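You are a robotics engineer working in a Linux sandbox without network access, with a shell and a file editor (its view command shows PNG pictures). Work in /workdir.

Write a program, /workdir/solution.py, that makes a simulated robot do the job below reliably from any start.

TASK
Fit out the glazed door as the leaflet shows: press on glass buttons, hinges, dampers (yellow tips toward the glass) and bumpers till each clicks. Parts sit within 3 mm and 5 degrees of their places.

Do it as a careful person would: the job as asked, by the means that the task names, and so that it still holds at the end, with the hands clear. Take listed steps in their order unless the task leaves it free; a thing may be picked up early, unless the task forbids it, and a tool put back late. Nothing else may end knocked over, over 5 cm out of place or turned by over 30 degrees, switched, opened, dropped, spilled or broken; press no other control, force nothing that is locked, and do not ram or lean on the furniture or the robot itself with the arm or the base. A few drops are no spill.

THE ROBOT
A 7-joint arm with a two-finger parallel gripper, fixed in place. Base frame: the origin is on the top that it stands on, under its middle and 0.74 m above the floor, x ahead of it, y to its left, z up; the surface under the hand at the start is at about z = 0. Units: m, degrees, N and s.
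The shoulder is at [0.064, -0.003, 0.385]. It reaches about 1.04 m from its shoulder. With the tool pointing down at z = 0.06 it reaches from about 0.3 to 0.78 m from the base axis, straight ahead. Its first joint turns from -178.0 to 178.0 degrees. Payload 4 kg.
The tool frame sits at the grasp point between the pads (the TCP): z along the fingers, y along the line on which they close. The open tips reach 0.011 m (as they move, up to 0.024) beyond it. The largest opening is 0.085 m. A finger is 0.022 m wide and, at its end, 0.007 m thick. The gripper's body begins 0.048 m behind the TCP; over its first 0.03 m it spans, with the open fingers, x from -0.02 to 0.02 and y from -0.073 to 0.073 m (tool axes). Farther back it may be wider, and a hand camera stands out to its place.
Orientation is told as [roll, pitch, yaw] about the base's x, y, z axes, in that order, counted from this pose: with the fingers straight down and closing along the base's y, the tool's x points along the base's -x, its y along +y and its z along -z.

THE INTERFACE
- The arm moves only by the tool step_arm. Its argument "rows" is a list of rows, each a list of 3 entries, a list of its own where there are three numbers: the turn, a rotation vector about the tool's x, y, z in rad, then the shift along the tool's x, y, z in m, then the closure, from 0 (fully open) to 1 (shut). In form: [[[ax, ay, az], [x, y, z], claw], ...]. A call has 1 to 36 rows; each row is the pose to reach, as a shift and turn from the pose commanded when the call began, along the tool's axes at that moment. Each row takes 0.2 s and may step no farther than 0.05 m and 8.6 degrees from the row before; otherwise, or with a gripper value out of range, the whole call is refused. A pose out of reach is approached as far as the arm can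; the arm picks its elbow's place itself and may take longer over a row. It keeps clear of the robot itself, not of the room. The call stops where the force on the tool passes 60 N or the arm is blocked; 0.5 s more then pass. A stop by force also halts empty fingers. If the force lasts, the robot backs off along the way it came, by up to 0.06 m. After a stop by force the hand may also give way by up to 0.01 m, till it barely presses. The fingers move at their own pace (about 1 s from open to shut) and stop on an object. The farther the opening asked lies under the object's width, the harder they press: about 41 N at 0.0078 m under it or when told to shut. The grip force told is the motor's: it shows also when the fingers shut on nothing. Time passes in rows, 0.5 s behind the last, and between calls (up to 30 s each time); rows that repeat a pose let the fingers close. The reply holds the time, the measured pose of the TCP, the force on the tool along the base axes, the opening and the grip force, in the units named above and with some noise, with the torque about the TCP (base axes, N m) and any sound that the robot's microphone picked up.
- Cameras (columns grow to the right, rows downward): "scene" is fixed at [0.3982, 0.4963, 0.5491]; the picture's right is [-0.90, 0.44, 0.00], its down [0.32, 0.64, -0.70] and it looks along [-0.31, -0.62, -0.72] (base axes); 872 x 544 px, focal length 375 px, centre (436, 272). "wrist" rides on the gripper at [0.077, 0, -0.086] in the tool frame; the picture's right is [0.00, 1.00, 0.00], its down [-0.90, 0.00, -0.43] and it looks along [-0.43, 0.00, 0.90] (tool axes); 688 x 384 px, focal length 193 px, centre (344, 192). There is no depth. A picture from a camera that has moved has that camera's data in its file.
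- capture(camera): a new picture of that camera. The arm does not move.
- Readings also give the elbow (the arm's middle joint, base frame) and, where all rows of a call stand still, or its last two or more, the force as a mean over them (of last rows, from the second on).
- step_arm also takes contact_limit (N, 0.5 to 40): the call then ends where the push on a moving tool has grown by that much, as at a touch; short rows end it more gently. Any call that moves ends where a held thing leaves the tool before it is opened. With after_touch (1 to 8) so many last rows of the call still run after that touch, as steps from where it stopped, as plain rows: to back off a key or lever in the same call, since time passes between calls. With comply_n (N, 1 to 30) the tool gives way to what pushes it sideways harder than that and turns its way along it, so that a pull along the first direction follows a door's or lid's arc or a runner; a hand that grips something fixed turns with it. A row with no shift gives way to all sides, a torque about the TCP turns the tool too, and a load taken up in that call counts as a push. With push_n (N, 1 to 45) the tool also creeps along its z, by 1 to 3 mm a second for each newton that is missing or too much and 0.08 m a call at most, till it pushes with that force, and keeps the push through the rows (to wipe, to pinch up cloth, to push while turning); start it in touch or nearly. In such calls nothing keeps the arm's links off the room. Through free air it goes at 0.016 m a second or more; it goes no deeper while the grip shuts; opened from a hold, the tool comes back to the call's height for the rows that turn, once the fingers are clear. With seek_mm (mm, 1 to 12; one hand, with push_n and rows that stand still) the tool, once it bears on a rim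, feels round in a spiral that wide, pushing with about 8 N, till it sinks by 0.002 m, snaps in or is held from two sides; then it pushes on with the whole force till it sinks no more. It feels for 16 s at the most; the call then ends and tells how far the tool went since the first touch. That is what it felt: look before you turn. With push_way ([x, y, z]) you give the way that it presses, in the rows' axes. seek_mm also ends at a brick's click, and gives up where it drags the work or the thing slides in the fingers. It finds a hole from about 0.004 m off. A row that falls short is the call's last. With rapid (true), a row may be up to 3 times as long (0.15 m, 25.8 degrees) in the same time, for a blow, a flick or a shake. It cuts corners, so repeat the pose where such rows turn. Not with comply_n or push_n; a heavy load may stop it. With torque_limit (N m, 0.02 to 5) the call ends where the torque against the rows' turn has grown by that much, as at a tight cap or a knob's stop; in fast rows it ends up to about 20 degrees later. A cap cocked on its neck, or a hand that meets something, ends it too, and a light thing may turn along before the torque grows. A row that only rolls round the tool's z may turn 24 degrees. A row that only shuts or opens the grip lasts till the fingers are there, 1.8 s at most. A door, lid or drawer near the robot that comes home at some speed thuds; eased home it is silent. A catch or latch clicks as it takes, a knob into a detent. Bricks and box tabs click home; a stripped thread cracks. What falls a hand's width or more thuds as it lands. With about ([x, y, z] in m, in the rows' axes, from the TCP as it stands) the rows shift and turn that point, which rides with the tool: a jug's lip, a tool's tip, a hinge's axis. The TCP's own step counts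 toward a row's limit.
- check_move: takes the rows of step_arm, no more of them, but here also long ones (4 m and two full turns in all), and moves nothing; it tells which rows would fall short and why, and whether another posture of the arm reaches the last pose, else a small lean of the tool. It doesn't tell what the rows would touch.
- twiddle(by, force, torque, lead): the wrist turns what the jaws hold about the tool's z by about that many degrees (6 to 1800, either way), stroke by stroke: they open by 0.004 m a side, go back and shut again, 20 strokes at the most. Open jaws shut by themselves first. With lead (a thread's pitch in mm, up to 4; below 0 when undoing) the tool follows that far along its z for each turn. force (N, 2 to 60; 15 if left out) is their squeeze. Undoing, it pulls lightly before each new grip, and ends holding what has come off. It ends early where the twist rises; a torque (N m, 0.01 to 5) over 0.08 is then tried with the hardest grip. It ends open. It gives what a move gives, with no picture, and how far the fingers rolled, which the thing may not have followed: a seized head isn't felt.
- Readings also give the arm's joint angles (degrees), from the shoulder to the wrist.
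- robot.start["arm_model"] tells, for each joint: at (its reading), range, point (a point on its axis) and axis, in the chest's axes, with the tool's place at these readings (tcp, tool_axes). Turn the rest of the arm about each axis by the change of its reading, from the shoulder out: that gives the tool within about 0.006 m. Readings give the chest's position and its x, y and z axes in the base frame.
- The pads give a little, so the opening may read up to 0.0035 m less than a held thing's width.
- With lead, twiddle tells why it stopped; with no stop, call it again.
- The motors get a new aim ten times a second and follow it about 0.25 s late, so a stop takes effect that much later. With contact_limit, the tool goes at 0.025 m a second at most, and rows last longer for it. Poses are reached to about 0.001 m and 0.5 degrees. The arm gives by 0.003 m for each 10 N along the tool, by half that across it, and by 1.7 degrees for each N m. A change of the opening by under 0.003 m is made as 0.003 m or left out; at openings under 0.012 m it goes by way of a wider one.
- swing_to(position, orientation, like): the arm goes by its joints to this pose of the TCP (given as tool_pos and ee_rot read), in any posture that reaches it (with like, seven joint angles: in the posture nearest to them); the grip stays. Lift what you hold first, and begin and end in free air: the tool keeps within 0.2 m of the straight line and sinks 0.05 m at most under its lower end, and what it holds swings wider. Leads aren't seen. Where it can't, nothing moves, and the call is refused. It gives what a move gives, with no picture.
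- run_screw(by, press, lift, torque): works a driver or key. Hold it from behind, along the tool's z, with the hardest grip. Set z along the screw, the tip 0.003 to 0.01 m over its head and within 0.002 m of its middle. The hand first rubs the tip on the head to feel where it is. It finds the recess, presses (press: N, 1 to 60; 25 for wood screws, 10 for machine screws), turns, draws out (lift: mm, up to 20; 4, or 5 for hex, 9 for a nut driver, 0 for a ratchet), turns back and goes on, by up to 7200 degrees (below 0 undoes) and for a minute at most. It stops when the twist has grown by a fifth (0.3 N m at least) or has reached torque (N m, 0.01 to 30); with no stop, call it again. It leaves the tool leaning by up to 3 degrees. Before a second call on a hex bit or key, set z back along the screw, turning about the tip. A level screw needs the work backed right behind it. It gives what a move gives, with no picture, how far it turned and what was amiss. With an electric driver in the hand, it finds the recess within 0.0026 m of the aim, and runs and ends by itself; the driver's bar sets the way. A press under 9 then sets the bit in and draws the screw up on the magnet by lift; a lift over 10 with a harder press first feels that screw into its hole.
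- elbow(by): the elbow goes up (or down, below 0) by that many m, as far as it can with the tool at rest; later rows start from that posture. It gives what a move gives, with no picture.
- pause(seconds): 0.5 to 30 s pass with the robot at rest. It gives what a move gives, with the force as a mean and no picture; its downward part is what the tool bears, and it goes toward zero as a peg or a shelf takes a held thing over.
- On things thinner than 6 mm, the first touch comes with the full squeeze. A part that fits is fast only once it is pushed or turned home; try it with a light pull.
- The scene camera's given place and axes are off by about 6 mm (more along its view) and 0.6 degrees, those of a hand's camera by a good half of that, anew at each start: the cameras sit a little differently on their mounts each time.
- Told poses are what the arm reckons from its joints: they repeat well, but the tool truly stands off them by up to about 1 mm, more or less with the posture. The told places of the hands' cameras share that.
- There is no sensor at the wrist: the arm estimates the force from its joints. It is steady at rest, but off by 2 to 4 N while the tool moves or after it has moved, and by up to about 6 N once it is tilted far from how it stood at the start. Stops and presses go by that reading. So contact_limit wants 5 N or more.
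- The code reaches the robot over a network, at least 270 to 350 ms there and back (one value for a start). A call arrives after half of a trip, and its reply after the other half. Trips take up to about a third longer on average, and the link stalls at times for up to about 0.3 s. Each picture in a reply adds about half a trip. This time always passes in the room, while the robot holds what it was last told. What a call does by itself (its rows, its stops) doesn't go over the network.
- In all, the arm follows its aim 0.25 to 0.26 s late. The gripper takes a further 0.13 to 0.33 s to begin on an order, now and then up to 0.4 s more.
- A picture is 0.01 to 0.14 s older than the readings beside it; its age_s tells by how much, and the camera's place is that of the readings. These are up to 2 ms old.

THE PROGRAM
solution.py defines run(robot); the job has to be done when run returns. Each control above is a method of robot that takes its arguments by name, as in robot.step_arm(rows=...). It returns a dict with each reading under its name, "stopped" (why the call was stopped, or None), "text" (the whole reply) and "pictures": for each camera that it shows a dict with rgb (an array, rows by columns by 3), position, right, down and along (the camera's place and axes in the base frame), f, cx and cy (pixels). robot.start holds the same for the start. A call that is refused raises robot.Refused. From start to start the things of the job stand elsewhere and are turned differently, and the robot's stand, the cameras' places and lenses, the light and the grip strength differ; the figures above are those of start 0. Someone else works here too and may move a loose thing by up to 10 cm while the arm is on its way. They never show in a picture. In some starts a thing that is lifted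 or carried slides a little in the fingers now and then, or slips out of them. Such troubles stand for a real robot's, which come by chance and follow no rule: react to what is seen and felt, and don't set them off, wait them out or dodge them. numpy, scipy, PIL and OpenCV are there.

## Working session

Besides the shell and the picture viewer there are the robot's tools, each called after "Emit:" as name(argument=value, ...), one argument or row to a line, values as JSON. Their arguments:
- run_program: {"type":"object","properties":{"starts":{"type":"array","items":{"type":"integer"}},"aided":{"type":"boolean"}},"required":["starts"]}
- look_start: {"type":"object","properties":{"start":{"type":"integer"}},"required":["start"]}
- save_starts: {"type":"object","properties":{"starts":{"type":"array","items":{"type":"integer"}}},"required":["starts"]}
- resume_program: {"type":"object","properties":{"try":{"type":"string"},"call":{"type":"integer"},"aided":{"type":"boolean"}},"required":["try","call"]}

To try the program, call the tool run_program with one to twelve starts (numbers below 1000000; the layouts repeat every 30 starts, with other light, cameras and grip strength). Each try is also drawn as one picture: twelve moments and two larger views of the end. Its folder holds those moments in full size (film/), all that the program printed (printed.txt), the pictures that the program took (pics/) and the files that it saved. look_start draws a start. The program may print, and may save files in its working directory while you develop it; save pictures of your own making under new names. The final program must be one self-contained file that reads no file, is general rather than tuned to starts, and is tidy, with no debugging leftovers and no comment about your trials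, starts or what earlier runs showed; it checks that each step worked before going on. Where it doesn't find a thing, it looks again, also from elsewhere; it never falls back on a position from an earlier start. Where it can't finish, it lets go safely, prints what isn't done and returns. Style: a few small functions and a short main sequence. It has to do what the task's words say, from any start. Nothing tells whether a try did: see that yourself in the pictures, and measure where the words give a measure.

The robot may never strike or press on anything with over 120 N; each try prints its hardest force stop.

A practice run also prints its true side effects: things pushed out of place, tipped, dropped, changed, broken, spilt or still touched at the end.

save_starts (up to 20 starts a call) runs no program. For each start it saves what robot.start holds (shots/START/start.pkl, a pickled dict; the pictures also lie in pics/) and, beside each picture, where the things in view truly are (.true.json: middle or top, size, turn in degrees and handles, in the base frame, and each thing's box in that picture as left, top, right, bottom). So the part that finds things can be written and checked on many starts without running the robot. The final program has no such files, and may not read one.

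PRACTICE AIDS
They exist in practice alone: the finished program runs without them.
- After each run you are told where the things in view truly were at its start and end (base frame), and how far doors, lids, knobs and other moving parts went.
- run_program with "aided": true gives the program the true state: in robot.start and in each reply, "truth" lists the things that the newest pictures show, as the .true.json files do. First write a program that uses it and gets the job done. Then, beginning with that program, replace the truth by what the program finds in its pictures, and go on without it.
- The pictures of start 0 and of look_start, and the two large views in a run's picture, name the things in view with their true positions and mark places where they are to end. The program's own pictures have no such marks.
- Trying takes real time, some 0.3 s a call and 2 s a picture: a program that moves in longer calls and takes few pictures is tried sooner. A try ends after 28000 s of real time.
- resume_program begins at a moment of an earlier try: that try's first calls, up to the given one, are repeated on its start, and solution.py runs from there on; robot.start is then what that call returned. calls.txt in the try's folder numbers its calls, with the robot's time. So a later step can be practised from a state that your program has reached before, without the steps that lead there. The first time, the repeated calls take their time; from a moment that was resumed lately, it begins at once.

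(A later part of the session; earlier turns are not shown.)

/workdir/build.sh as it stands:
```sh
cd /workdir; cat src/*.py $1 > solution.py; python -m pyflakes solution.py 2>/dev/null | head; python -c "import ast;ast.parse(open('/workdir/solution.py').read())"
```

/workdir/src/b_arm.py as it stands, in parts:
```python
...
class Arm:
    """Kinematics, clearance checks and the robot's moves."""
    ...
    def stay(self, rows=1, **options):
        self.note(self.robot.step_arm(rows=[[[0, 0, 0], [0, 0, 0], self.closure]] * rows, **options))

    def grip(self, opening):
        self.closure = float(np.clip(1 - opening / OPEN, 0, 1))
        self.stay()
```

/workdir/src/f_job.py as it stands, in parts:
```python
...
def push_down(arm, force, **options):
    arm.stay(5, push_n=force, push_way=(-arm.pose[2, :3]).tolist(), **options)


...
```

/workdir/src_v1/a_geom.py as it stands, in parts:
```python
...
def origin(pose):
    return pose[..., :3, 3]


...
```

View /workdir/runs/027_start0/film.png

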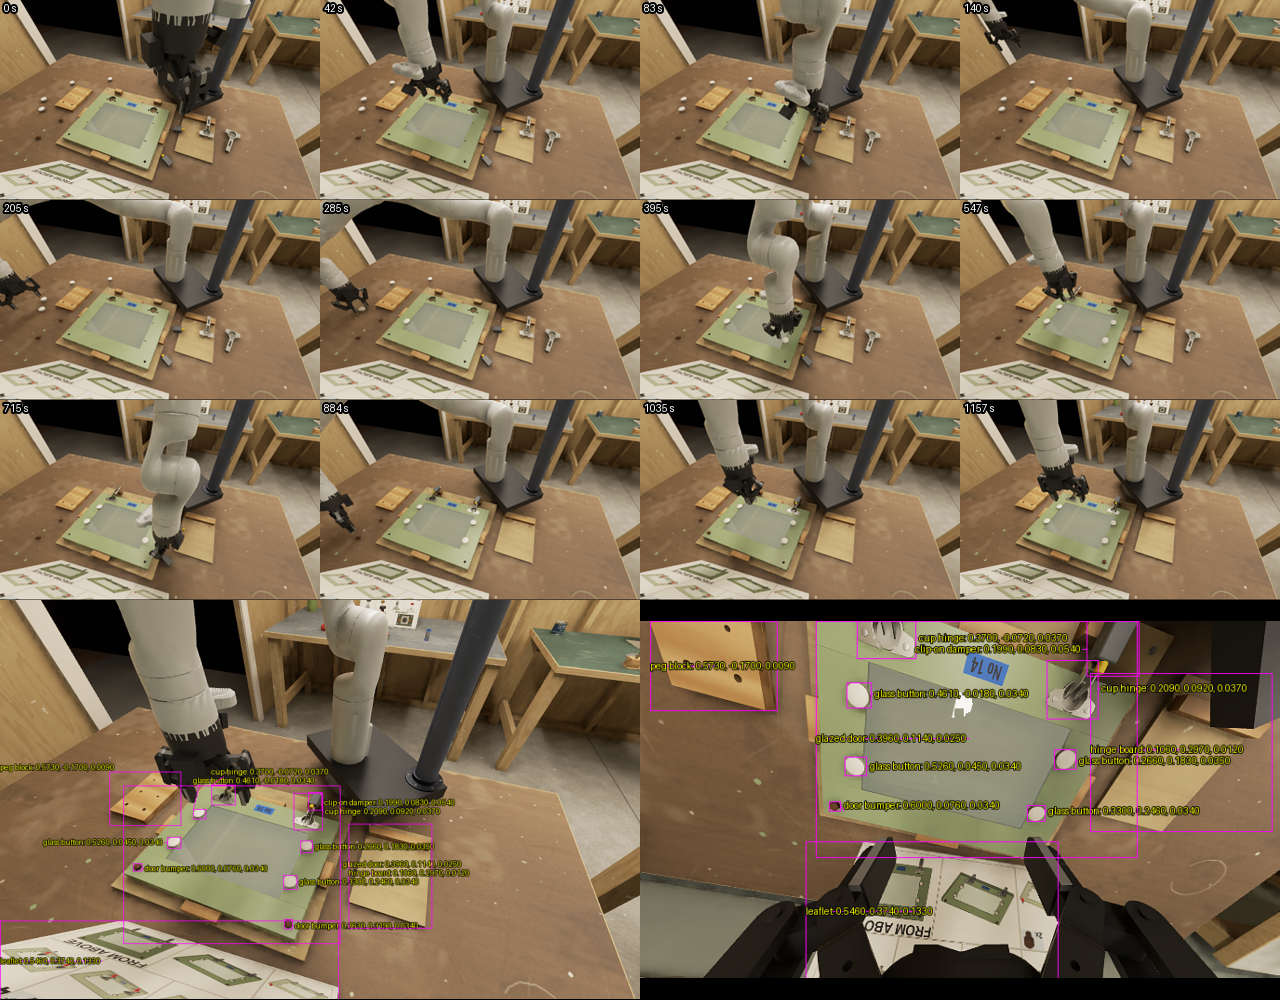

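```bash
cd /workdir && grep -n -B8 -A3 "pop" runs/02*_start*/log.txt | cut -c1-200 | grep -v "^runs/02[0-6]" ; grep -c pop runs/*/log.txt | grep -v ":0"; cat runs/*/log.txt | grep -o "heard [a-zA-Z, ]* stopped" | sort | uniq -c; ls runs/027_start0; tail -5 runs/027_start0/calls.txt | cut -c1-300; sed -n 238,244p runs/027_start0/calls.txt | cut -c1-500
```

```text
runs/027_start0/log.txt-32-[400 c210 r165]   door moved [-0.4  0.1  0.1] [('glazed door', [-0.8, -0.3], np.float64(0.01))]
runs/027_start0/log.txt-33-[412 c217 r170] seen glass button [ 0.365 -0.252  0.009] tilt 0 score 0.96 err [-1.   0.8 -1. ] true tilt 0 yaw -82.0
runs/027_start0/log.txt-34-[412 c217 r173]   plan seat 1.8 room 0.005 leans 15 15 grip [0.  9.  2.3]
runs/027_start0/log.txt-35-[444 c232 r185]   held w 0.0256 top 0.094 err [-0.8 -0.6 -0.7] true tilt 1 yaw 9.0 my tilt 0
runs/027_start0/log.txt-36-[452 c237 r188]   lowered [ 0.5 -0.   9.7 -0.1 -0.1  0.3] stopped in row 5: the force on
runs/027_start0/log.txt-37-[454 c238 r189]   push 14  F 14.1 w 0.0256   [ 0.6  0.   9.7 -0.1 -0.2  0.2]
runs/027_start0/log.txt-38-[462 c239 r194]   push 14 {'seek_mm': 2.5} F 3.4 w 0.0256  it sank and bears again, or  [-0.6 -0.6  1.   0.3 -0.1 -0.2]
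runs/027_start0/log.txt-39-[464 c240 r195]   push 22  F 20.2 w 0.0256  snap [-0.3 -0.2  0.4  0.2 -0.2 -0.3]
runs/027_start0/log.txt:40:[464 c241 r196]     step_arm heard pop stopped None w 0.0364
runs/027_start0/log.txt-41-[468 c242 r197]   insert True
runs/027_start0/log.txt-42-[468 c242 r197] DONE glass button
runs/027_start0/log.txt-43-[481 c248 r202]   door moved [-0.3  0.9 -0.2] [('glazed door', [-1.3, 0.5], np.float64(-0.17))]
--
runs/027_start6/log.txt-12-[272 c133 r119]   plan seat 0.6 room 0.005 leans 0 0 grip [ 0.   0.  -0.5]
runs/027_start6/log.txt-13-[283 c139 r122]   pick failed w 0.0 want 0.026000000000000002 None [ 0.599 -0.36   0.01 ]
runs/027_start6/log.txt-14-[286 c141 r123]   ! pick the fingers did not get hold of the glass button
runs/027_start6/log.txt-15-[299 c151 r128] seen glass button [ 0.551 -0.395  0.013] tilt 90 score 0.79 err [-0.3  0.2 -0.2] true tilt 90 yaw -56.0
runs/027_start6/log.txt-16-[299 c151 r131]   plan seat 3.9 room 0.005 leans 30 60 grip [0.  6.3 9. ]
runs/027_start6/log.txt-17-[336 c171 r142]   held w 0.0257 top 0.08 err [-0.8  0.2 -0.7] true tilt 0 yaw 12.0 my tilt 0
runs/027_start6/log.txt-18-[340 c173 r144]   lowered [ 0.5 -0.2  1.3  0.   0.1 -0.3] None
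runs/027_start6/log.txt-19-[342 c174 r145]   push 22  F 22.8 w 0.0257  snap [ 0.6 -0.1 -0.1  0.7 -0.2 -0.3]
runs/027_start6/log.txt:20:[342 c175 r146]     step_arm heard pop stopped None w 0.0373
runs/027_start6/log.txt-21-[346 c176 r146]   insert True
runs/027_start6/log.txt-22-[346 c176 r146] DONE glass button
runs/027_start6/log.txt-23-[361 c184 r151]   door moved [0.4 0.  0. ] [('glazed door', [-0.4, -0.2], np.float64(0.01))]
runs/027_start0/log.txt:1
runs/027_start6/log.txt:1
      8 heard None stopped
     57 heard None stopped stopped
      2 heard pop stopped
      6 heard snap stopped
      3 heard snap stopped stopped
      3 heard thud stopped
calls.txt
data.pkl
film
film.png
log.txt
pics
printed.txt
solution.py
601 1149.6 s swing_to
602 1152.7 s swing_to
603 1154.9 s step_arm
604 1156.3 s step_arm
605 1156.6 s capture
238 453.9 s step_arm
239 461.7 s step_arm
240 463.5 s step_arm
241 465.9 s step_arm
242 467.7 s step_arm
243 471.1 s swing_to
244 474.5 s swing_to
```

```bash
cd /workdir && cat runs/027_start6/log.txt | cut -c1-170
```

```text
[77 c32 r31] door [0.396 0.113 0.034] -45.0 [-0.002  0.002  0.004 -0.001  0.004 -0.003]
[188 c90 r88] survey [('button', 679, -199, 0.95), ('button', 599, -360, 0.95), ('button', 686, 25, 0.92), ('button', 544, -90, 0.83), ('damper', 229, 384, 0.65), ('dampe
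[218 c101 r98] seen glass button [ 0.679 -0.2    0.01 ] tilt 0 score 0.94 err [-1.  -0.6 -0.1] true tilt 0 yaw -37.0
[218 c101 r98]   plan seat 0.4 room 0.005 leans 0 0 grip [ 0.   0.  -0.5]
[237 c113 r105]   held w 0.0261 top 0.093 err [-0.8 -0.3  0. ] true tilt 1 yaw -50.0 my tilt 0
[245 c118 r108]   lowered [-0.1 -0.1  1.5  0.1  0.1  0.1] None
[247 c119 r109]   push 22  F 21.5 w 0.0261  snap [-0.   0.2  0.   0.  -0.1  0.1]
[251 c121 r110]   insert True
[251 c121 r110] DONE glass button
[258 c125 r113]   door moved [-0.3  0.1  0. ] [('glazed door', [-0.7, 0.1], np.float64(0.0))]
[272 c133 r119] seen glass button [ 0.599 -0.36   0.01 ] tilt 0 score 0.95 err [-1.1  0.3 -0.1] true tilt 0 yaw -36.0
[272 c133 r119]   plan seat 0.6 room 0.005 leans 0 0 grip [ 0.   0.  -0.5]
[283 c139 r122]   pick failed w 0.0 want 0.026000000000000002 None [ 0.599 -0.36   0.01 ]
[286 c141 r123]   ! pick the fingers did not get hold of the glass button
[299 c151 r128] seen glass button [ 0.551 -0.395  0.013] tilt 90 score 0.79 err [-0.3  0.2 -0.2] true tilt 90 yaw -56.0
[299 c151 r131]   plan seat 3.9 room 0.005 leans 30 60 grip [0.  6.3 9. ]
[336 c171 r142]   held w 0.0257 top 0.08 err [-0.8  0.2 -0.7] true tilt 0 yaw 12.0 my tilt 0
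[340 c173 r144]   lowered [ 0.5 -0.2  1.3  0.   0.1 -0.3] None
[342 c174 r145]   push 22  F 22.8 w 0.0257  snap [ 0.6 -0.1 -0.1  0.7 -0.2 -0.3]
[342 c175 r146]     step_arm heard pop stopped None w 0.0373
[346 c176 r146]   insert True
[346 c176 r146] DONE glass button
[361 c184 r151]   door moved [0.4 0.  0. ] [('glazed door', [-0.4, -0.2], np.float64(0.01))]
[377 c192 r156] seen glass button [0.686 0.025 0.01 ] tilt 0 score 0.95 err [-1.2 -0.4 -0.1] true tilt 0 yaw 145.0
[377 c192 r157]   plan seat 0.9 room 0.005 leans 0 0 grip [ 0.   0.  -0.5]
[402 c208 r165]   held w 0.0257 top 0.093 err [0.3 0.1 1.3] true tilt 1 yaw -124.0 my tilt 0
[410 c213 r169]   lowered [-0.4 -0.1  1.8  0.   0.1 -0.1] None
[412 c214 r170]   push 22  F 22.4 w 0.0257  snap [-0.4 -0.1  0.6  0.   0.3 -0.1]
[415 c216 r172]   insert True
[415 c216 r172] DONE glass button
[431 c222 r177]   door moved [-0.2  0.3 -0. ] [('glazed door', [-0.4, 0.1], np.float64(-0.0))]
[442 c229 r182] seen glass button [ 0.544 -0.091  0.01 ] tilt 0 score 0.95 err [-1.1 -0.7 -0. ] true tilt 0 yaw 124.0
[442 c229 r185]   plan seat 1.6 room 0.005 leans 15 15 grip [0.  9.  2.3]
[470 c243 r195]   held w 0.0261 top 0.095 err [-0.9 -0.7  0.3] true tilt 1 yaw -132.0 my tilt 0
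[475 c246 r197]   lowered [-0.1 -0.1  9.2 -0.1  0.3 -0.1] stopped in row 5: the force on
[477 c247 r198]   push 14  F 12.8 w 0.0261  snap [-0.4  0.1  0.   0.   0.  -0.1]
[481 c249 r200]   insert True
[481 c249 r200] DONE glass button
[495 c255 r205]   door moved [-0.2 -0.1 -0.1] [('glazed door', [-0.5, 0.2], np.float64(-0.06))]
[512 c266 r214] seen hinge [0.202 0.501 0.011] tilt 13 score 0.58 err [-0.4 -1.3  0.3] true tilt 13 yaw 134.0
[512 c266 r215]   plan seat 1.5 room 0.005 leans 3 10 grip [  0.  -37.4   3.1]
[545 c281 r230]   held w 0.0158 top 0.098 err [0.3 0.1 0.3] true tilt 0 yaw -45.0 my tilt 0
[553 c286 r234]   lowered [-0.1 -0.1  9.5  0.1  0.3  0.1] stopped in row 6: the force on
[555 c287 r235]   push 22  F 20.2 w 0.0158  snap [ 0.3  0.   0.3 -0.   0.3  0.1]
[559 c289 r237]   insert True
[559 c289 r237] DONE hinge
[564 c293 r240]   door moved [ 0.1 -0.1 -0. ] [('glazed door', [-0.5, 0.1], np.float64(-0.06))]
[576 c300 r253] seen hinge [0.016 0.393 0.014] tilt 17 score 0.62 err [ 0.6 -1.2 -0.4] true tilt 16 yaw -161.0
[576 c300 r254]   plan seat 2.7 room 0.005 leans 8 25 grip [ -0.  -39.2   5.9]
[612 c315 r272]   held w 0.0158 top 0.097 err [-0.4 -0.1 -0.8] true tilt 1 yaw -45.0 my tilt 0
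[618 c319 r276]   lowered [ 0.1 -0.2  9.6 -0.3 -0.1  0. ] stopped in row 6: the force on
[620 c320 r278]   push 14  F 13.4 w 0.0158   [ 0.2 -0.5  1.  -0.  -0.1 -0.1]
[622 c321 r279]   push 22  F 20.7 w 0.0158   [ 0.3 -0.6 -0.  -0.2 -0.2 -0.2]
[624 c322 r281]   push 32  F 28.4 w 0.0158  snap [ 0.1 -0.8 -0.9 -0.8 -0.2 -0.1]
[628 c324 r282]   insert True
[628 c324 r282] DONE hinge
[641 c330 r288]   door moved [-0.4 -0.5 -0. ] [('glazed door', [-1.1, -0.0], np.float64(-0.09))]
[656 c340 r299] seen damper [0.23  0.384 0.01 ] tilt 0 score 0.65 err [-0.2  0.  -0.4] true tilt 0 yaw -15.0
[656 c340 r299]   plan seat 1.9 room 0.005 leans 10 10 grip [-0.  -1.8  0.2]
[685 c356 r315]   held w 0.0224 top 0.108 err [-1.5 -0.7 -0.6] true tilt 1 yaw -45.0 my tilt 0
[693 c361 r321]   lowered [ 0.4  0.1  0.4 -0.4 -0.3  0. ] None
[695 c362 r322]   push 22  F 21.7 w 0.0224  snap [ 0.4  1.  -1.  -0.2 -0.3 -0.1]
[698 c364 r325]   insert True
[698 c364 r325] DONE damper
[704 c368 r328]   door moved [-0.2  0.  -0.1] [('glazed door', [-0.2, 0.1], np.float64(-0.21))]
[715 c375 r337] seen damper [0.192 0.291 0.014] tilt 16 score 0.64 err [-0.5 -1.4 -0.3] true tilt 15 yaw -84.0
[715 c375 r338]   plan seat 2.8 room 0.005 leans 40 25 grip [-0.  -3.2  0.9]
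[747 c392 r355]   held w 0.0224 top 0.105 err [-0.3 -0.2  0.5] true tilt 1 yaw -45.0 my tilt 0
[751 c394 r357]   lowered [ 0.8 -0.3  6.1  0.   0.1 -0.1] stopped in row 5: the force on
[753 c395 r359]   push 14  F 10.7 w 0.0224  snap [ 0.9  0.9 -0.2 -0.2 -0.4  0.1]
[757 c397 r361]   insert True
[757 c397 r361] DONE damper
[770 c403 r366]   door moved [ 0.1 -0.6  0.1] [('glazed door', [-0.5, -0.4], np.float64(-0.15))]
[782 c410 r373] seen bumper [ 0.352 -0.223  0.007] tilt 90 score 0.76 err [-0.9 -0.   0.1] true tilt 90 yaw 155.0
[782 c410 r375]   plan seat 6.2 room 0.005 leans 15 75 grip [-0.  -3.2  9.1]
[824 c431 r399]   held w 0.0132 top 0.08 err [ 0.2 -0.1 -0.2] true tilt 0 yaw -97.0 my tilt 0
[832 c436 r404]   lowered [-0.2  0.1  2.   0.1 -0.3 -0.2] None
[834 c437 r406]   push 22  F 23.5 w 0.0135   [-1.  -0.3  1.5 -1.4 -0.1  0.3]
[836 c438 r408]   push 32  F 31.5 w 0.0135   [-1.  -0.3  1.5 -1.9  0.   0.5]
[840 c440 r411]   insert False
[866 c451 r423]   door moved [ 0.7  0.8 -1. ] [('glazed door', [-0.5, -0.3], np.float64(-0.16))]
[878 c458 r428]   inspect 0.89 [ 0.3 -0.   1.6  0.6 -0.3 -0.1] err [-0.2  0.2 -1.1] true tilt 0 yaw -101.0
[888 c465 r433]   lowered  None
[890 c466 r434]   push 22  F 22.7 w 0.0  snap 0.0419
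[893 c468 r436]   press True
[893 c468 r436] DONE bumper
[899 c472 r439]   door moved [-0.1  0.2 -0. ] [('glazed door', [-0.4, -0.2], np.float64(-0.18))]
[910 c479 r448] seen bumper [ 0.36  -0.165  0.009] tilt 180 score 0.68 err [-0.3 -0.5  0. ] true tilt 180 yaw -151.0
[910 c479 r448]   plan seat inf room 0.005
[910 c479 r448]   plan seat inf room 0.0025
[910 c479 r454]   plan seat inf room 0
[910 c479 r458]   plan table tilt 75 w 0.014 7.3 room 0 leans 65 40 grip [-0.   3.4 -2. ]
[978 c507 r489]   lowered [   0.3   -4.4    2.     0.1 -115.7   30.6] None
[998 c520 r500] seen bumper [ 0.429 -0.297  0.007] tilt 90 score 0.72 err [-1.1 -0.2  0. ] true tilt 90 yaw 85.0
[998 c520 r502]   plan seat 6.6 room 0.005 leans 65 25 grip [-0.  -4.3 -0.1]
[1040 c541 r525]   held w 0.0132 top 0.11 err [-0.6 -1.2  0.5] true tilt 4 yaw 33.0 my tilt 0
[1048 c546 r530]   lowered [ 0.4  0.6  9.6  0.3 -0.4  0. ] stopped in row 6: the force on
[1049 c547 r532]   push 14  F 16.0 w 0.0135   [ 0.5  0.1  9.5  0.8 -0.4  0.1]
[1066 c548 r551]   push 14 {'seek_mm': 2.5} F 10.3 w 0.0135   [-0.3  0.1  3.1 -4.2  0.1 -2. ]
[1068 c549 r553]   push 22  F 21.4 w 0.0135   [-0.4  0.   3.1 -4.   0.3 -1.1]
[1070 c550 r555]   push 32  F 32.0 w 0.0135   [-0.3  0.1  3.  -3.9  0.2 -1.1]
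[1074 c552 r558]   insert False
[1085 c557 r564]   door moved [ 0.3  0.1 -0.1] [('glazed door', [-0.2, -0.3], np.float64(-0.26))]
[1097 c564 r570]   inspect 0.91 [ 0.2 -0.2  1.2 -0.1  0.3  0. ] err [ 0.  -0.5 -1.1] true tilt 0 yaw 34.0
[1105 c569 r574]   lowered  None
[1107 c570 r575]   push 22  F 25.2 w 0.0  snap 0.0419
[1110 c572 r577]   press True
[1110 c572 r577] DONE bumper
[1120 c577 r582]   door moved [-0.1 -0.   0. ] [('glazed door', [-0.2, -0.2], np.float64(-0.26))]
```

```bash
cd /workdir && cat > /tmp/x.py <<'E'

def run(robot):
    arm=Arm(robot); arm.closure=1.0
    def say(t): r=arm.reply; print(t,origin(arm.pose).round(4),r['ee_rot'],r['force'],r['wrist_torque'],r['grip_width'],repr(r.get('heard')),r['stopped'])
    say('start')
    arm.stay(3); say('stay')
    arm.stay(3); say('stay')
    arm.grip(0.0366); say('open'); print(arm.reply['text'])
    arm.stay(3); say('stay')
E
sh build.sh /tmp/x.py
```

```text
(no output)
```

Emit:
resume_program(
  try="027_start0",
  call=240,
  aided=true,
)

```text
start 0: the program ran to its end; ended at 470 s after 4 calls; force stops 0; side effects: none; picture: runs/028_start0/film.png
truly, at the start (base frame, m): glass button middle [0.722, -0.228, 0.01], turned 151.0 degrees; glass button middle [0.725, -0.152, 0.01], turned -65.0 degrees; glass button middle [0.366, -0.253, 0.01], turned -82.0 degrees; glass button middle [0.58, -0.316, 0.01], turned -107.0 degrees; cup hinge middle [0.049, 0.295, 0.023], turned -45.0 degrees; cup hinge middle [0.003, 0.39, 0.011], turned 122.0 degrees; clip-on damper middle [0.283, 0.34, 0.01], turned -165.0 degrees; clip-on damper middle [0.172, 0.251, 0.017], turned 45.0 degrees; door bumper middle [0.643, -0.039, 0.007], turned 105.0 degrees; door bumper middle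 [0.729, 0.017, 0.007], turned 161.0 degrees; leaflet middle [0.546, 0.374, 0.133], turned -41.0 degrees; hinge board middle [0.106, 0.297, 0.012], turned -45.0 degrees; glazed door middle [0.396, 0.113, 0.025], turned -45.0 degrees
truly, at the end (base frame, m): glass button middle [0.526, 0.047, 0.034], turned -165.0 degrees; glass button middle [0.462, -0.017, 0.034], turned -127.0 degrees; glass button middle [0.265, 0.182, 0.035], turned 9.0 degrees; glass button middle [0.329, 0.245, 0.034], turned -105.0 degrees; cup hinge middle [0.049, 0.295, 0.023], turned -45.0 degrees; cup hinge middle [0.003, 0.39, 0.011], turned 122.0 degrees; clip-on damper middle [0.283, 0.34, 0.01], turned -165.0 degrees; clip-on damper middle [0.172, 0.251, 0.017], turned 45.0 degrees; door bumper middle [0.643, -0.039, 0.007], turned 105.0 degrees; door bumper middle [0.729, 0.017, 0.007], turned 161.0 degrees; glazed door middle [0.396, 0.114, 0.025], turned -45.0 degrees; hinge board middle [0.106, 0.297, 0.012], turned -45.0 degrees; leaflet middle [0.546, 0.374, 0.133], turned -41.0 degrees
start [0.2577 0.1744 0.0356] [-0.2, -15.2, -135.2] [-2.0, -1.0, 20.2] [-0.09, 0.05, 0.15] 0.0256 'snap' None
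stay [0.2577 0.1744 0.0356] [-0.2, -15.2, -135.2] [-2.1, -0.9, 20.3] [-0.12, 0.05, 0.16] 0.0256 None None
stay [0.2577 0.1744 0.0356] [-0.2, -15.2, -135.2] [-1.9, -1.0, 20.3] [-0.11, 0.07, 0.13] 0.0256 None None
open [0.2578 0.1749 0.0363] [-0.1, -15.3, -135.2] [-0.5, 0.4, 0.1] [-0.11, -0.03, 0.14] 0.0364 'pop' None
time_s: 468.7
tool_pos: [0.2625, 0.1795, 0.0604]
ee_rot: [-0.1, -15.3, -135.2]
force: [-0.5, 0.4, 0.1]
mean force: [-0.64, 0.2, 0.58]
wrist_torque: [-0.11, -0.03, 0.14]
grip_width: 0.0364
grip_force: 0.0
joint angles: [42.0, 47.3, 0.0, 124.8, 1.6, 23.2, 1.3]
elbow: [0.293, 0.2031, 0.6699]
joints allow a turn about the tool's z of: [250.0, -240.0]
chest position: [0.0, -0.0001, 0.385]
chest axes: [[1.0, 0.0, 0.0], [0.0, 1.0, 0.0], [0.0, 0.0, 1.0]]
heard: pop
stay [0.2578 0.1749 0.0364] [-0.1, -15.3, -135.2] [-0.6, 0.5, 0.0] [-0.13, -0.04, 0.15] 0.0364 None None
```

```bash
cd /workdir && cat > /tmp/x.py <<'E'

def run(robot):
    arm=Arm(robot); arm.closure=1.0
    def say(t): r=arm.reply; print(t,origin(arm.pose).round(4),r['ee_rot'],r['force'],r['wrist_torque'],r['grip_width'],repr(r.get('heard')),r['stopped'])
    say('start')
    push_down(arm,6); say('push6')
    arm.grip(0.0366); say('open')
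    arm.stay(3); say('stay')
E
sh build.sh /tmp/x.py
```

```text
(no output)
```

Emit:
resume_program(
  try="027_start0",
  call=240,
  aided=true,
)

```text
start 0: the program ran to its end; ended at 469 s after 3 calls; force stops 0; side effects: none; picture: runs/029_start0/film.png
truly, at the start (base frame, m): glass button middle [0.722, -0.228, 0.01], turned 151.0 degrees; glass button middle [0.725, -0.152, 0.01], turned -65.0 degrees; glass button middle [0.366, -0.253, 0.01], turned -82.0 degrees; glass button middle [0.58, -0.316, 0.01], turned -107.0 degrees; cup hinge middle [0.049, 0.295, 0.023], turned -45.0 degrees; cup hinge middle [0.003, 0.39, 0.011], turned 122.0 degrees; clip-on damper middle [0.283, 0.34, 0.01], turned -165.0 degrees; clip-on damper middle [0.172, 0.251, 0.017], turned 45.0 degrees; door bumper middle [0.643, -0.039, 0.007], turned 105.0 degrees; door bumper middle [0.729, 0.017, 0.007], turned 161.0 degrees; leaflet middle [0.546, 0.374, 0.133], turned -41.0 degrees; hinge board middle [0.106, 0.297, 0.012], turned -45.0 degrees; glazed door middle [0.396, 0.113, 0.025], turned -45.0 degrees
truly, at the end (base frame, m): glass button middle [0.526, 0.047, 0.034], turned -165.0 degrees; glass button middle [0.462, -0.017, 0.034], turned -127.0 degrees; glass button middle [0.265, 0.182, 0.035], turned 9.0 degrees; glass button middle [0.329, 0.245, 0.034], turned -105.0 degrees; cup hinge middle [0.049, 0.295, 0.023], turned -45.0 degrees; cup hinge middle [0.003, 0.39, 0.011], turned 122.0 degrees; clip-on damper middle [0.283, 0.34, 0.01], turned -165.0 degrees; clip-on damper middle [0.172, 0.251, 0.017], turned 45.0 degrees; door bumper middle [0.643, -0.039, 0.007], turned 105.0 degrees; door bumper middle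 [0.729, 0.017, 0.007], turned 161.0 degrees; glazed door middle [0.396, 0.114, 0.025], turned -45.0 degrees; hinge board middle [0.106, 0.297, 0.012], turned -45.0 degrees; leaflet middle [0.546, 0.374, 0.133], turned -41.0 degrees
start [0.2577 0.1744 0.0356] [-0.2, -15.2, -135.2] [-2.0, -1.0, 20.2] [-0.09, 0.05, 0.15] 0.0256 'snap' None
push6 [0.2577 0.1745 0.0363] [-0.1, -15.3, -135.2] [-1.1, -0.1, 4.3] [-0.12, 0.03, 0.16] 0.0256 'pop' None
open [0.2578 0.1746 0.0363] [-0.1, -15.3, -135.2] [-0.4, 0.7, 0.1] [-0.12, -0.02, 0.13] 0.0364 None None
stay [0.2577 0.1745 0.0364] [-0.1, -15.3, -135.2] [-0.5, 0.8, -0.2] [-0.15, -0.02, 0.14] 0.0364 None None
```

```bash
cd /workdir && cat > /tmp/x.py <<'E'

def run(robot):
    arm=Arm(robot); arm.closure=1.0
    def say(t): r=arm.reply; print(t,origin(arm.pose).round(4),r['ee_rot'],r['force'],r['wrist_torque'],r['grip_width'],repr(r.get('heard')),r['stopped'])
    say('start')
    arm.closure=1-.0366/.085
    push_down(arm,10); say('open while pushing')
    arm.stay(3); say('stay')
E
sh build.sh /tmp/x.py
```

```text
(no output)
```

Emit:
resume_program(
  try="027_start0",
  call=240,
  aided=true,
)

```text
start 0: the program ran to its end; ended at 467 s after 2 calls; force stops 0; side effects: gd door is still touched; picture: runs/030_start0/film.png
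truly, at the start (base frame, m): glass button middle [0.722, -0.228, 0.01], turned 151.0 degrees; glass button middle [0.725, -0.152, 0.01], turned -65.0 degrees; glass button middle [0.366, -0.253, 0.01], turned -82.0 degrees; glass button middle [0.58, -0.316, 0.01], turned -107.0 degrees; cup hinge middle [0.049, 0.295, 0.023], turned -45.0 degrees; cup hinge middle [0.003, 0.39, 0.011], turned 122.0 degrees; clip-on damper middle [0.283, 0.34, 0.01], turned -165.0 degrees; clip-on damper middle [0.172, 0.251, 0.017], turned 45.0 degrees; door bumper middle [0.643, -0.039, 0.007], turned 105.0 degrees; door bumper middle [0.729, 0.017, 0.007], turned 161.0 degrees; leaflet middle [0.546, 0.374, 0.133], turned -41.0 degrees; hinge board middle [0.106, 0.297, 0.012], turned -45.0 degrees; glazed door middle [0.396, 0.113, 0.025], turned -45.0 degrees
truly, at the end (base frame, m): glass button middle [0.526, 0.047, 0.034], turned -165.0 degrees; glass button middle [0.462, -0.017, 0.034], turned -127.0 degrees; glass button middle [0.265, 0.181, 0.034], turned 9.0 degrees; glass button middle [0.329, 0.245, 0.034], turned -105.0 degrees; cup hinge middle [0.049, 0.295, 0.023], turned -45.0 degrees; cup hinge middle [0.003, 0.39, 0.011], turned 122.0 degrees; clip-on damper middle [0.283, 0.34, 0.01], turned -165.0 degrees; clip-on damper middle [0.172, 0.251, 0.017], turned 45.0 degrees; door bumper middle [0.643, -0.039, 0.007], turned 105.0 degrees; door bumper middle [0.729, 0.017, 0.007], turned 161.0 degrees; glazed door middle [0.396, 0.114, 0.025], turned -45.0 degrees; hinge board middle [0.106, 0.297, 0.012], turned -45.0 degrees; leaflet middle [0.546, 0.374, 0.133], turned -41.0 degrees
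start [0.2577 0.1744 0.0356] [-0.2, -15.2, -135.2] [-2.0, -1.0, 20.2] [-0.09, 0.05, 0.15] 0.0256 'snap' None
open while pushing [0.2579 0.1746 0.0345] [0.0, -15.7, -135.3] [-1.0, 0.2, 9.5] [-0.14, 0.08, 0.21] 0.0368 None None
stay [0.2579 0.1746 0.0345] [0.0, -15.7, -135.3] [-1.1, -0.2, 9.4] [-0.08, 0.07, 0.19] 0.0368 None None
```

```bash
cd /workdir && sed -n 130,143p runs/027_start6/calls.txt; cat dev.py | head -60; cat show.py
```

```text
130 269.3 s step_arm
131 269.6 s capture
132 271.8 s step_arm
133 272.1 s capture
134 275.0 s step_arm
135 276.2 s swing_to
136 277.6 s step_arm
137 277.9 s capture
138 280.9 s step_arm
139 282.8 s step_arm
140 284.6 s step_arm
141 286.2 s step_arm
142 287.8 s swing_to
143 289.5 s swing_to
import pickle,time,json,glob,sys,os
exec(''.join(open(f).read() for f in sorted(glob.glob('/workdir/src/[a-z]_*.py'))))
def truths(s):
    T={}
    for c in ('scene','wrist'):
        for t in json.load(open(f'shots/{s}/pics/000_{c}.true.json'))['things']: T[(t['name'],tuple(t['centre']))]=t
    return list(T.values())
def tip_of(r): return shift(r['tool_pos'])@spin(Rotation.from_euler('xyz',r['ee_rot'],degrees=True).as_rotvec())@DOWN@shift(0,0,TCP_TO_TIP)
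def yaw_of(T): return np.degrees(np.arctan2(T[1,0],T[0,0]))
def tile(ims,cols):
    ims=list(ims); h=max(i.shape[0] for i in ims); w=max(i.shape[1] for i in ims)
    ims=[np.pad(i,((0,h-i.shape[0]),(0,w-i.shape[1]),(0,0))) for i in ims]
    while len(ims)%cols: ims.append(ims[0]*0)
    return np.vstack([np.hstack(ims[i:i+cols]) for i in range(0,len(ims),cols)])
def save(n,im): cv2.imwrite(f'/workdir/v/{n}',np.ascontiguousarray(im[...,::-1]))
def load(d):
    D=pickle.load(open(d+'/data.pkl','rb'))
    for e in D['log']:
        p=dict(e['pic']); p['rgb']=cv2.imdecode(p['rgb'],1); e['view']=View(p,D['mount'],e['hand'],e['width'])
    G=[]
    for e in D['log']:
        if isinstance(e['tag'],dict):
            if G and G[-1][0] is e['tag']: G[-1][1].append(e['view'])
            else: G.append((e['tag'],[e['view']]))
    D['groups']=G; D['survey']=[e['view'] for e in D['log'] if e['tag']=='survey']; D['doorviews']=[e['view'] for e in D['log'] if e['tag']=='door']
    return D
def patch(v,P,r,sc):
    u,w=v.project(np.array(P)); M=np.array([[sc,0,(r-u)*sc],[0,sc,(r-w)*sc]]); return cv2.warpAffine(v.rgb,M,(int(2*r*sc),)*2,flags=cv2.INTER_CUBIC),M
KD={'glass button':BUTTON,'door bumper':BUMPER,'cup hinge':HINGE,'clip-on damper':DAMPER}
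SH={k:v.shape for k,v in KD.items()}
np.set_printoptions(precision=3,suppress=True,linewidth=200)
def draw(v,shape,pose,r,sc,extra=None):
    c=carry(pose,shape.middle[None])[0]; im,M=patch(v,c,r,sc); pts,out,w,pa=shape.outline(v,pose)
    for p,q in zip(v.project(pts)@M[:,:2].T+M[:,2],pa): cv2.circle(im,tuple(np.round(p*16).astype(int)),14,(0,255,0) if q.any() else (255,0,255),-1,cv2.LINE_AA,4)
    if extra: cv2.putText(im,extra,(3,14),0,.45,(255,255,0),1)
    return im
def tilt_of(P): return float(angle(P[:3,2],UP))
DS=sorted(glob.glob('/workdir/runs/01[01]_*'))

def alltruth(D):
    T={}
    for e in D['log']:
        for t in e['truth']: T[(t['name'],tuple(t['centre']))]=t
    return list(T.values())
def offline(s):
    """a Bench for layout s without a robot, with true things"""
    class R: pass
    r=R(); r.start=pickle.load(open(f'/workdir/shots/{s%30}/start.pkl','rb')); return Bench(Arm(r))
def seats_of(door):
    return {'glass button':[door@shift(x,y,0) for x,y in BUTTON_HOLES],'hinge':[door@shift(x,y,0) for x,y in CUP_HOLES],'damper':[door@shift(x,y-.0478,.018) for x,y in CUP_HOLES],'bumper':[door@shift(x,y,0) for x,y in BUMPER_HOLES]}
def run_data(d):
    D=pickle.load(open(f'/workdir/runs/{d}/data.pkl','rb'))
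    for e in D['pics']:
        p=dict(e['pic']); p['rgb']=cv2.imdecode(p['rgb'],1); e['p']=p
    D['view']=lambda k:View(D['pics'][k]['p'],D['mount'],D['pics'][k]['hand'],D['pics'][k]['width'])
    return D
KN={k.name:k for k in KD.values()}
def draw_boxes(v,boxes,sc=2,col=(0,255,255)):
    im=cv2.resize(v.rgb,None,fx=sc,fy=sc,interpolation=cv2.INTER_CUBIC)
    for pose,half in boxes:
from dev import *
# show.py run:t[,t..] ...   draws the events nearest to these times
ims=[]
for a in sys.argv[1:]:
    d,ts=a.split(':'); D=run_data(d)
    for T in map(float,ts.split(',')):
        e=min([e for e in D['ev'] if e['what'] in('seen','near','held','inspect')],key=lambda e:abs(e['t']-T)); k=KN[e['kind']]
        r={'hinge':100,'damper':52}.get(e['kind'],36)
        ims+=[draw(D['view'](n),k.shape,e.get('new',e['pose']),r,130/r,f"{d[-7:]} {e['what']} {e['t']:.0f}") for n in e['pics']]
save('a.png',tile(ims,6 if len(ims)>9 else 3))
```

```bash
cd /workdir && cat runs/027_start1/log.txt runs/027_start5/log.txt | grep -v "door moved\|lowered\|insert True" | cut -c1-150
```

```text
[52 c24 r24] door [ 0.36  -0.099  0.034] -90.05 [ 0.003  0.003 -0.007 -0.005 -0.005  0.002]
[154 c79 r75] survey [('button', 532, -393, 0.96), ('button', 455, -346, 0.93), ('button', 330, -542, 0.92), ('button', 199, -479, 0.91), ('damper', 3
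[185 c91 r85] seen glass button [ 0.533 -0.393  0.01 ] tilt 0 score 0.92 err [-0.3  0.3 -0.1] true tilt 0 yaw 6.0
[185 c91 r86]   plan seat 1.0 room 0.005 leans 0 0 grip [ 0.   0.  -0.5]
[217 c108 r96]   held w 0.026 top 0.093 err [0.  1.2 0.3] true tilt 0 yaw 19.0 my tilt 0
[226 c114 r100]   push 14  F 11.5 w 0.026  snap [ 0.2  0.2  1.  -0.1  0.1 -0.1]
[229 c116 r101] DONE glass button
[250 c130 r109] seen glass button [ 0.455 -0.346  0.01 ] tilt 0 score 0.96 err [-0.   0.6  0. ] true tilt 0 yaw -37.0
[250 c130 r110]   plan seat 0.9 room 0.005 leans 0 0 grip [ 0.   0.  -0.5]
[271 c143 r116]   held w 0.026 top 0.093 err [0.1 0.7 0.9] true tilt 1 yaw -36.0 my tilt 0
[280 c149 r120]   push 22  F 20.3 w 0.026  snap [ 0.3 -0.3  0.9  0.1  0.3  0.1]
[284 c151 r122] DONE glass button
[302 c162 r129] seen glass button [ 0.329 -0.542  0.01 ] tilt 0 score 0.96 err [-0.6  1.  -0.1] true tilt 0 yaw -114.0
[302 c162 r130]   plan seat 1.0 room 0.005 leans 5 5 grip [ 0.  -0.3  0. ]
[326 c176 r138]   held w 0.0256 top 0.093 err [-0.7 -0.  -0.3] true tilt 1 yaw -128.0 my tilt 0
[335 c182 r142]   push 14  F 13.9 w 0.0256   [ 0.3 -0.2 11.7  0.4  0.1 -0.1]
[343 c183 r147]   push 14 {'seek_mm': 2.5} F 2.5 w 0.0256  it sank and bears again, or snap [-0.4 -1.1  1.5  1.4 -0.1 -0.1]
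[346 c185 r148] DONE glass button
[365 c197 r156] seen glass button [ 0.2   -0.479  0.018] tilt 0 score 0.94 err [-0.5  0.  -0.1] true tilt 5 yaw 9.0
[365 c197 r157]   plan seat 1.5 room 0.005 leans 15 15 grip [0.  8.6 3.7]
[391 c211 r166]   held w 0.0256 top 0.096 err [-0.7  0.2  0. ] true tilt 3 yaw 145.0 my tilt 0
[401 c217 r171]   push 22  F 22.5 w 0.0256  snap [-0.6  0.5  0.4 -0.1 -0.2  0.1]
[405 c219 r172] DONE glass button
[433 c234 r184] seen hinge [0.481 0.254 0.011] tilt 13 score 0.63 err [ 0.5 -0.2  0.3] true tilt 13 yaw -66.0
[433 c234 r185]   plan seat 1.5 room 0.005 leans 7 20 grip [  0.  -38.2   4.9]
[460 c247 r195]   held w 0.016 top 0.098 err [-0.2  0.4  0.7] true tilt 0 yaw -90.0 my tilt 0
[468 c251 r199]   push 22  F 20.4 w 0.016   [ 0.7  0.1  1.5  0.4 -0.1 -0.3]
[470 c252 r200]   push 32  F 33.8 w 0.016  snap [ 1.  -0.1  0.5 -0.3 -0.1 -0.3]
[473 c254 r202] DONE hinge
[500 c267 r214] seen hinge [0.146 0.382 0.011] tilt 13 score 0.59 err [ 1.1 -0.3  0.4] true tilt 13 yaw -90.0
[500 c267 r215]   plan seat 2.3 room 0.005 leans 12 25 grip [ -0.  -39.2   5.9]
[525 c278 r225]   held w 0.016 top 0.097 err [ 0.8 -0.4  0.9] true tilt 0 yaw -90.0 my tilt 0
[534 c284 r231]   push 14  F 7.0 w 0.016   [ 0.9  0.5  2.5 -0.1 -0.3  0.1]
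[536 c285 r232]   push 22  F 20.0 w 0.016   [ 0.7  0.1  1.8  0.1 -0.2  0.1]
[537 c286 r233]   push 32  F 34.6 w 0.016  snap [ 1.2  0.1  1.  -0.6 -0.3  0. ]
[542 c288 r235] DONE hinge
[567 c301 r250] seen damper [0.387 0.283 0.018] tilt 0 score 0.67 err [-0.5 -0.4 -0.4] true tilt 0 yaw 165.0
[567 c301 r252]   plan seat 2.8 room 0.005 leans 25 25 grip [ 0.  -2.5  0.6]
[611 c322 r276]   held w 0.0224 top 0.105 err [-1.1 -0.1 -0.4] true tilt 1 yaw -90.0 my tilt 0
[620 c328 r282]   push 22  F 22.3 w 0.0224  snap [ 0.3  0.9 -0.4  0.3  0.3  0.1]
[624 c330 r284] DONE damper
[640 c341 r297] seen damper [0.352 0.14  0.014] tilt 17 score 0.7 err [-0.8  0.4 -0.5] true tilt 16 yaw 158.0
[640 c341 r299]   plan seat 4.6 room 0.005 leans 36 30 grip [ 0.  -3.7 -0.5]
[683 c362 r324]   held w 0.0224 top 0.102 err [-0.5 -0.3  0.3] true tilt 6 yaw -90.0 my tilt 0
[692 c368 r329]   push 14  F 6.8 w 0.0224   [ 0.9  0.   1.   0.  -0.2  0.2]
[693 c369 r331]   push 22  F 20.6 w 0.0224   [ 0.8 -0.3  0.6  0.  -0.2  0.2]
[695 c370 r333]   push 32  F 28.0 w 0.0224  snap [ 1.3  0.1 -1.4  0.  -0.2  0.3]
[699 c372 r336] DONE damper
[728 c388 r351] seen bumper [ 0.435 -0.492  0.007] tilt 90 score 0.68 err [0.3 0.5 0.1] true tilt 90 yaw 171.0
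[728 c388 r353]   plan seat 5.6 room 0.005 leans 15 75 grip [-0.  -3.4  9.9]
[764 c406 r371]   held w 0.0133 top 0.08 err [0.5 1.2 0.6] true tilt 1 yaw -113.0 my tilt 0
[774 c412 r379]   push 22  F 22.4 w 0.0137  snap [-0.5 -0.4  1.3 -1.   0.   0.4]
[777 c414 r381] DONE bumper
[817 c433 r401] seen bumper [ 0.153 -0.343  0.007] tilt 90 score 0.72 err [-0.1  0.6  0. ] true tilt 90 yaw -136.0
[817 c433 r404]   plan seat 7.0 room 0.005 leans 20 70 grip [-0.  -2.5  6.9]
[862 c454 r429]   held w 0.0133 top 0.112 err [ 0.1 -0.4  1.9] true tilt 1 yaw 103.0 my tilt 0
[869 c459 r435]   push 14  F 13.8 w 0.0137   [ 0.1  0.3 11.3 -0.3  0.3 -0.1]
[874 c460 r439]   push 14 {'seek_mm': 2.5} F 5.2 w 0.0137  it sank and bears again, or  [-0.5 -1.2  4.   0.5 -0.5  0.6]
[876 c461 r440]   push 22  F 22.0 w 0.0137   [-0.5 -1.2  3.8 -0.4 -0.4  0.3]
[878 c462 r442]   push 32  F 31.8 w 0.0137   [-0.2 -1.2  4.2 -1.  -0.5  0.2]
[881 c464 r447]   insert False
[904 c478 r458]   inspect 0.9 [ 0.9 -0.   1.8  0.1  0.2  0.4] err [ 0.4  0.4 -1.4] true tilt 0 yaw 103.0
[916 c486 r464]   push 22  F 21.1 w 0.0  snap 0.0422
[919 c488 r466]   press True
[919 c488 r466] DONE bumper
[84 c33 r31] door [0.361 0.201 0.033] -89.98 [0.    0.002 0.001 0.003 0.002 0.005]
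[178 c85 r85] survey [('button', 401, -32, 0.95), ('button', 368, -130, 0.91), ('button', 317, -207, 0.9), ('button', 392, -103, 0.88), ('damper', 233
[206 c92 r95] seen glass button [ 0.402 -0.032  0.009] tilt 0 score 0.96 err [ 0.6  0.1 -0.8] true tilt 0 yaw 129.0
[206 c92 r96]   plan seat 1.5 room 0.005 leans 5 5 grip [ 0.  -0.3  0. ]
[229 c105 r104]   held w 0.0256 top 0.093 err [ 0.4  0.7 -0.7] true tilt 0 yaw -173.0 my tilt 0
[239 c111 r108]   push 22  F 22.4 w 0.0256   [ 0.3 -0.1  0.9  0.2  0.   0.3]
[241 c112 r109]   push 32  F 32.4 w 0.0256   [ 0.3 -0.2  0.8  0.3  0.   0.3]
[245 c114 r110]   insert False
[261 c125 r117]   inspect 0.86 [ 0.2  0.3  1.3  2.2 -1.1 -0.6] err [ 0.2  1.1 -1.9] true tilt 0 yaw -173.0
[276 c133 r121]   push 22  F 22.5 w 0.0  snap 0.0436
[278 c135 r123]   press True
[278 c135 r123] DONE glass button
[298 c146 r131] seen glass button [ 0.368 -0.131  0.009] tilt 180 score 0.89 err [ 0.2  0.6 -1. ] true tilt 180 yaw 52.0
[298 c146 r131]   plan seat inf room 0.005
[298 c146 r131]   plan seat inf room 0.0025
[298 c146 r137]   plan table tilt 75 w 0.026000000000000002 4.7 room 0.0025 leans 60 45 grip [-0.   5.1 -0.8]
[374 c184 r162] seen glass button [ 0.26  -0.357  0.012] tilt 90 score 0.78 err [ 0.6  0.5 -0.8] true tilt 90 yaw -143.0
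[374 c184 r165]   plan seat 5.5 room 0.005 leans 15 75 grip [-0.  -4.2  9.9]
[410 c203 r178]   held w 0.0256 top 0.08 err [ 1.2  1.2 -0. ] true tilt 0 yaw 93.0 my tilt 0
[420 c209 r182]   push 14  F 14.1 w 0.0256  snap [-0.3 -0.4  1.2 -0.7  0.1  0.1]
[424 c211 r184] DONE glass button
[467 c231 r200] seen glass button [ 0.317 -0.207  0.009] tilt 0 score 0.96 err [ 1.   0.1 -0.9] true tilt 0 yaw 23.0
[467 c231 r202]   plan seat 1.5 room 0.005 leans 0 0 grip [ 0.   0.  -0.5]
[494 c245 r213]   held w 0.0256 top 0.093 err [ 0.5  1.1 -0.5] true tilt 0 yaw 25.0 my tilt 0
[500 c248 r216]   push 14  F 13.4 w 0.0256   [-0.5 -0.3  8.8 -0.  -0.   0.1]
[502 c249 r218]   push 14 {'seek_mm': 2.5} F 1.4 w 0.0256  it sank and bears again, or  [ 0.6  0.1  0.8 -0.8  0.7  0.3]
[504 c250 r220]   push 22  F 21.4 w 0.0256   [ 0.4 -0.2  0.6 -0.7  0.4  0.2]
[506 c251 r221]   push 32  F 31.6 w 0.0256   [ 0.3 -0.2  0.5 -0.7  0.3  0.2]
[510 c253 r223]   insert False
[530 c265 r233]   inspect 0.88 [-0.1  0.4  1.4  2.4 -0.6 -0.1] err [ 0.1  0.9 -1.9] true tilt 0 yaw 25.0
[543 c273 r238]   push 22  F 22.8 w 0.0  snap 0.0428
[546 c275 r239]   press True
[546 c275 r239] DONE glass button
[564 c286 r248] seen glass button [ 0.393 -0.103  0.008] tilt 44 score 0.93 err [ 0.9  0.8 -0.1] true tilt 44 yaw -139.0
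[564 c286 r254]   plan seat 2.1 room 0.005 leans 13 35 grip [-0.  -8.2  5.4]
[598 c302 r273]   held w 0.026 top 0.09 err [-0.4  0.1  0.8] true tilt 4 yaw -48.0 my tilt 0
[608 c308 r279]   push 14  F 13.8 w 0.026   [ 0.1  0.8 11.5 -0.2  0.1  0.3]
[625 c309 r293]   push 14 {'seek_mm': 2.5} F 7.1 w 0.0256   [ 0.8 -4.8  7.4  0.7  0.6  1. ]
[627 c310 r294]   push 22  F 21.4 w 0.0256   [ 0.7 -4.8  7.2  0.8  0.7  0. ]
[628 c311 r296]   push 32  F 31.1 w 0.0256   [ 0.5 -5.5  6.3  0.3  0.6  0. ]
[633 c313 r298]   insert False
[649 c324 r308]   inspect 0.87 [-0.2  0.1  1.2  2.6 -0.9 -0.5] err [ 0.8  0.4 -1.9] true tilt 0 yaw -45.0
[662 c332 r313]   push 22  F 21.6 w 0.0  snap 0.0428
[665 c334 r315]   press True
[665 c334 r315] DONE glass button
[683 c345 r327] seen hinge [0.501 0.619 0.01 ] tilt 15 score 0.62 err [ 1.   1.1 -0.9] true tilt 13 yaw -37.0
[683 c345 r328]   plan seat inf room 0.005
[683 c345 r329]   plan seat inf room 0.0025
[683 c345 r330]   plan table tilt 0 w 0.016 0.8 room 0.0025 leans 10 5 grip [  0.  -36.7   3.5]
[740 c376 r361] seen hinge [0.059 0.517 0.01 ] tilt 15 score 0.54 err [-0.2  1.9 -1.4] true tilt 13 yaw -8.0
[740 c376 r361]   plan seat 1.3 room 0.005 leans 10 25 grip [ -0.  -39.2   5.9]
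[771 c392 r376]   held w 0.0161 top 0.097 err [ 1.1 -0.3 -2. ] true tilt 2 yaw -89.0 my tilt 0
[780 c397 r383]   push 22  F 22.9 w 0.0161   [ 0.6 -0.7 -1.9 -0.6 -0.2  0.1]
[782 c398 r385]   push 32  F 29.5 w 0.0161   [ 0.5 -1.  -4.1 -1.  -0.2  0.1]
[787 c400 r388]   insert False
[812 c413 r402]   inspect 0.6 [ 0.1 -0.5  1.4  2.2  3.3 -0.6] err [ 1.3  1.1 -1.9] true tilt 2 yaw -90.0
[832 c422 r411]   push 22  F 21.0 w 0.04  snap 0.0375
[834 c424 r412]   press True
[834 c424 r412] DONE hinge
[859 c437 r428] seen hinge [0.218 0.491 0.022] tilt 1 score 0.58 err [ 0.2  0.6 -1.1] true tilt 0 yaw -92.0
[859 c437 r428]   plan seat 0.9 room 0.005 leans 1 0 grip [  0. -36.   3.]
[879 c447 r438]   held w 0.0161 top 0.098 err [-0.1  0.5 -0.7] true tilt 1 yaw -90.0 my tilt 0
[885 c450 r441]   push 14  F 6.2 w 0.0161   [-0.6 -1.3  4.9  0.4 -0.1  0. ]
[887 c451 r443]   push 22  F 20.1 w 0.0161   [-0.3 -0.4 -0.5 -0.3 -0.   0. ]
[889 c452 r444]   push 32  F 29.2 w 0.0161   [-0.4  0.1 -2.5  0.1  0.1 -0.1]
[893 c454 r448]   insert False
[910 c465 r458]   inspect 0.59 [-0.5 -0.2  2.   3.1  1.  -0.4] err [ 1.2  0.1 -1.9] true tilt 2 yaw -90.0
[923 c473 r463]   push 22  F 23.2 w 0.0352  snap 0.035
[923 c474 r464]     step_arm heard None stopped stopped in row 2: the held thing left the tool; the commanded pose is now the measured one w 0.0384
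[927 c475 r465]   press True
[927 c475 r465] DONE hinge
[947 c487 r476] seen damper [0.233 0.684 0.009] tilt 0 score 0.72 err [ 0.4  1.4 -1.2] true tilt 0 yaw 56.0
[947 c487 r477]   plan seat inf room 0.005
[947 c487 r477]   plan seat inf room 0.0025
[947 c487 r478]   plan table tilt 0 w 0.022 0.5 room 0.0025 leans 0 0 grip [ 0. -0. -1.]
[998 c516 r505] seen damper [0.059 0.521 0.009] tilt 0 score 0.73 err [-0.6  0.9 -1.4] true tilt 0 yaw 113.0
[998 c516 r506]   plan seat 3.4 room 0.005 leans 25 25 grip [ 0.  -3.2 -0.8]
[1034 c535 r524]   held w 0.0223 top 0.103 err [ 0.9 -0.3 -2.3] true tilt 0 yaw -90.0 my tilt 0
[1044 c541 r531]   push 22  F 23.4 w 0.0223  snap [ 0.5  1.1 -2.2 -0.  -0.   0.2]
[1047 c543 r532] DONE damper
[1073 c556 r548] seen damper [0.484 0.485 0.009] tilt 0 score 0.75 err [ 0.5  1.1 -1.3] true tilt 0 yaw 100.0
[1073 c556 r549]   plan seat 1.4 room 0.005 leans 10 10 grip [-0.  -2.5  0.4]
[1106 c571 r568]   held w 0.0223 top 0.108 err [ 0.2  0.6 -1.1] true tilt 0 yaw -90.0 my tilt 0
[1116 c577 r574]   push 22  F 20.4 w 0.0223  snap [-0.3  1.1 -0.6  0.2  0.1 -0.1]
[1120 c579 r576] DONE damper
[1149 c592 r589] seen bumper [ 0.451 -0.135  0.006] tilt 93 score 0.57 err [ 1.4  0.7 -0.5] true tilt 90 yaw -166.0
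[1149 c592 r590]   plan seat inf room 0.005
[1149 c592 r591]   plan seat inf room 0.0025
[1149 c592 r595]   plan table tilt 20 w 0.014 3.2 room 0.0025 leans 18 55 grip [ 0.  -2.4  2.4]
[1215 c623 r628] seen bumper [ 0.419 -0.363  0.008] tilt 0 score 0.82 err [ 0.4 -0.  -0.9] true tilt 0 yaw -128.0
[1215 c623 r629]   plan seat 0.4 room 0.005 leans 0 0 grip [ 0.   0.  -0.5]
[1237 c636 r640]   held w 0.0132 top 0.092 err [ 0.4  1.2 -0.4] true tilt 1 yaw -127.0 my tilt 0
[1247 c642 r649]   push 22  F 22.6 w 0.0139   [-0.1 -0.   1.1  0.1  0.1  0.1]
[1249 c643 r651]   push 32  F 31.5 w 0.0139   [-0.1 -0.   1.   0.1  0.1  0.1]
[1249 c644 r652]     step_arm heard snap stopped None w 0.0248
[1253 c645 r653] DONE bumper
[1280 c660 r667] seen bumper [ 0.065 -0.171  0.006] tilt 90 score 0.74 err [ 0.3  0.3 -1. ] true tilt 90 yaw -62.0
[1280 c660 r668]   plan seat inf room 0.005
[1280 c660 r669]   plan seat inf room 0.0025
[1280 c660 r682]   plan table tilt 90 w 0.018000000000000002 2.5 room 0.0025 leans 50 20 grip [-1.5  7.7 -0. ]
[1346 c688 r711] seen bumper [ 0.341 -0.358  0.006] tilt 90 score 0.62 err [-0.   0.3 -1. ] true tilt 90 yaw 132.0
[1346 c688 r712]   plan seat 5.5 room 0.005 leans 15 75 grip [-0.  -2.9 10. ]
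[1382 c706 r731]   held w 0.0132 top 0.08 err [ 2.3 -1.6 -0.5] true tilt 1 yaw 166.0 my tilt 0
[1388 c709 r735]   push 14  F 13.2 w 0.0137   [ 0.9  0.3  9.8 -0.7 -0.3 -0.1]
[1394 c710 r740]   push 14 {'seek_mm': 2.5} F 2.8 w 0.0137  it sank and bears again, or  [-0.4 -1.7  2.1  0.6 -1.1  1.9]
[1396 c711 r742]   push 22  F 22.4 w 0.0137  snap [-0.1 -2.1  1.5 -0.6 -0.8  1.5]
[1400 c713 r744] DONE bumper
```

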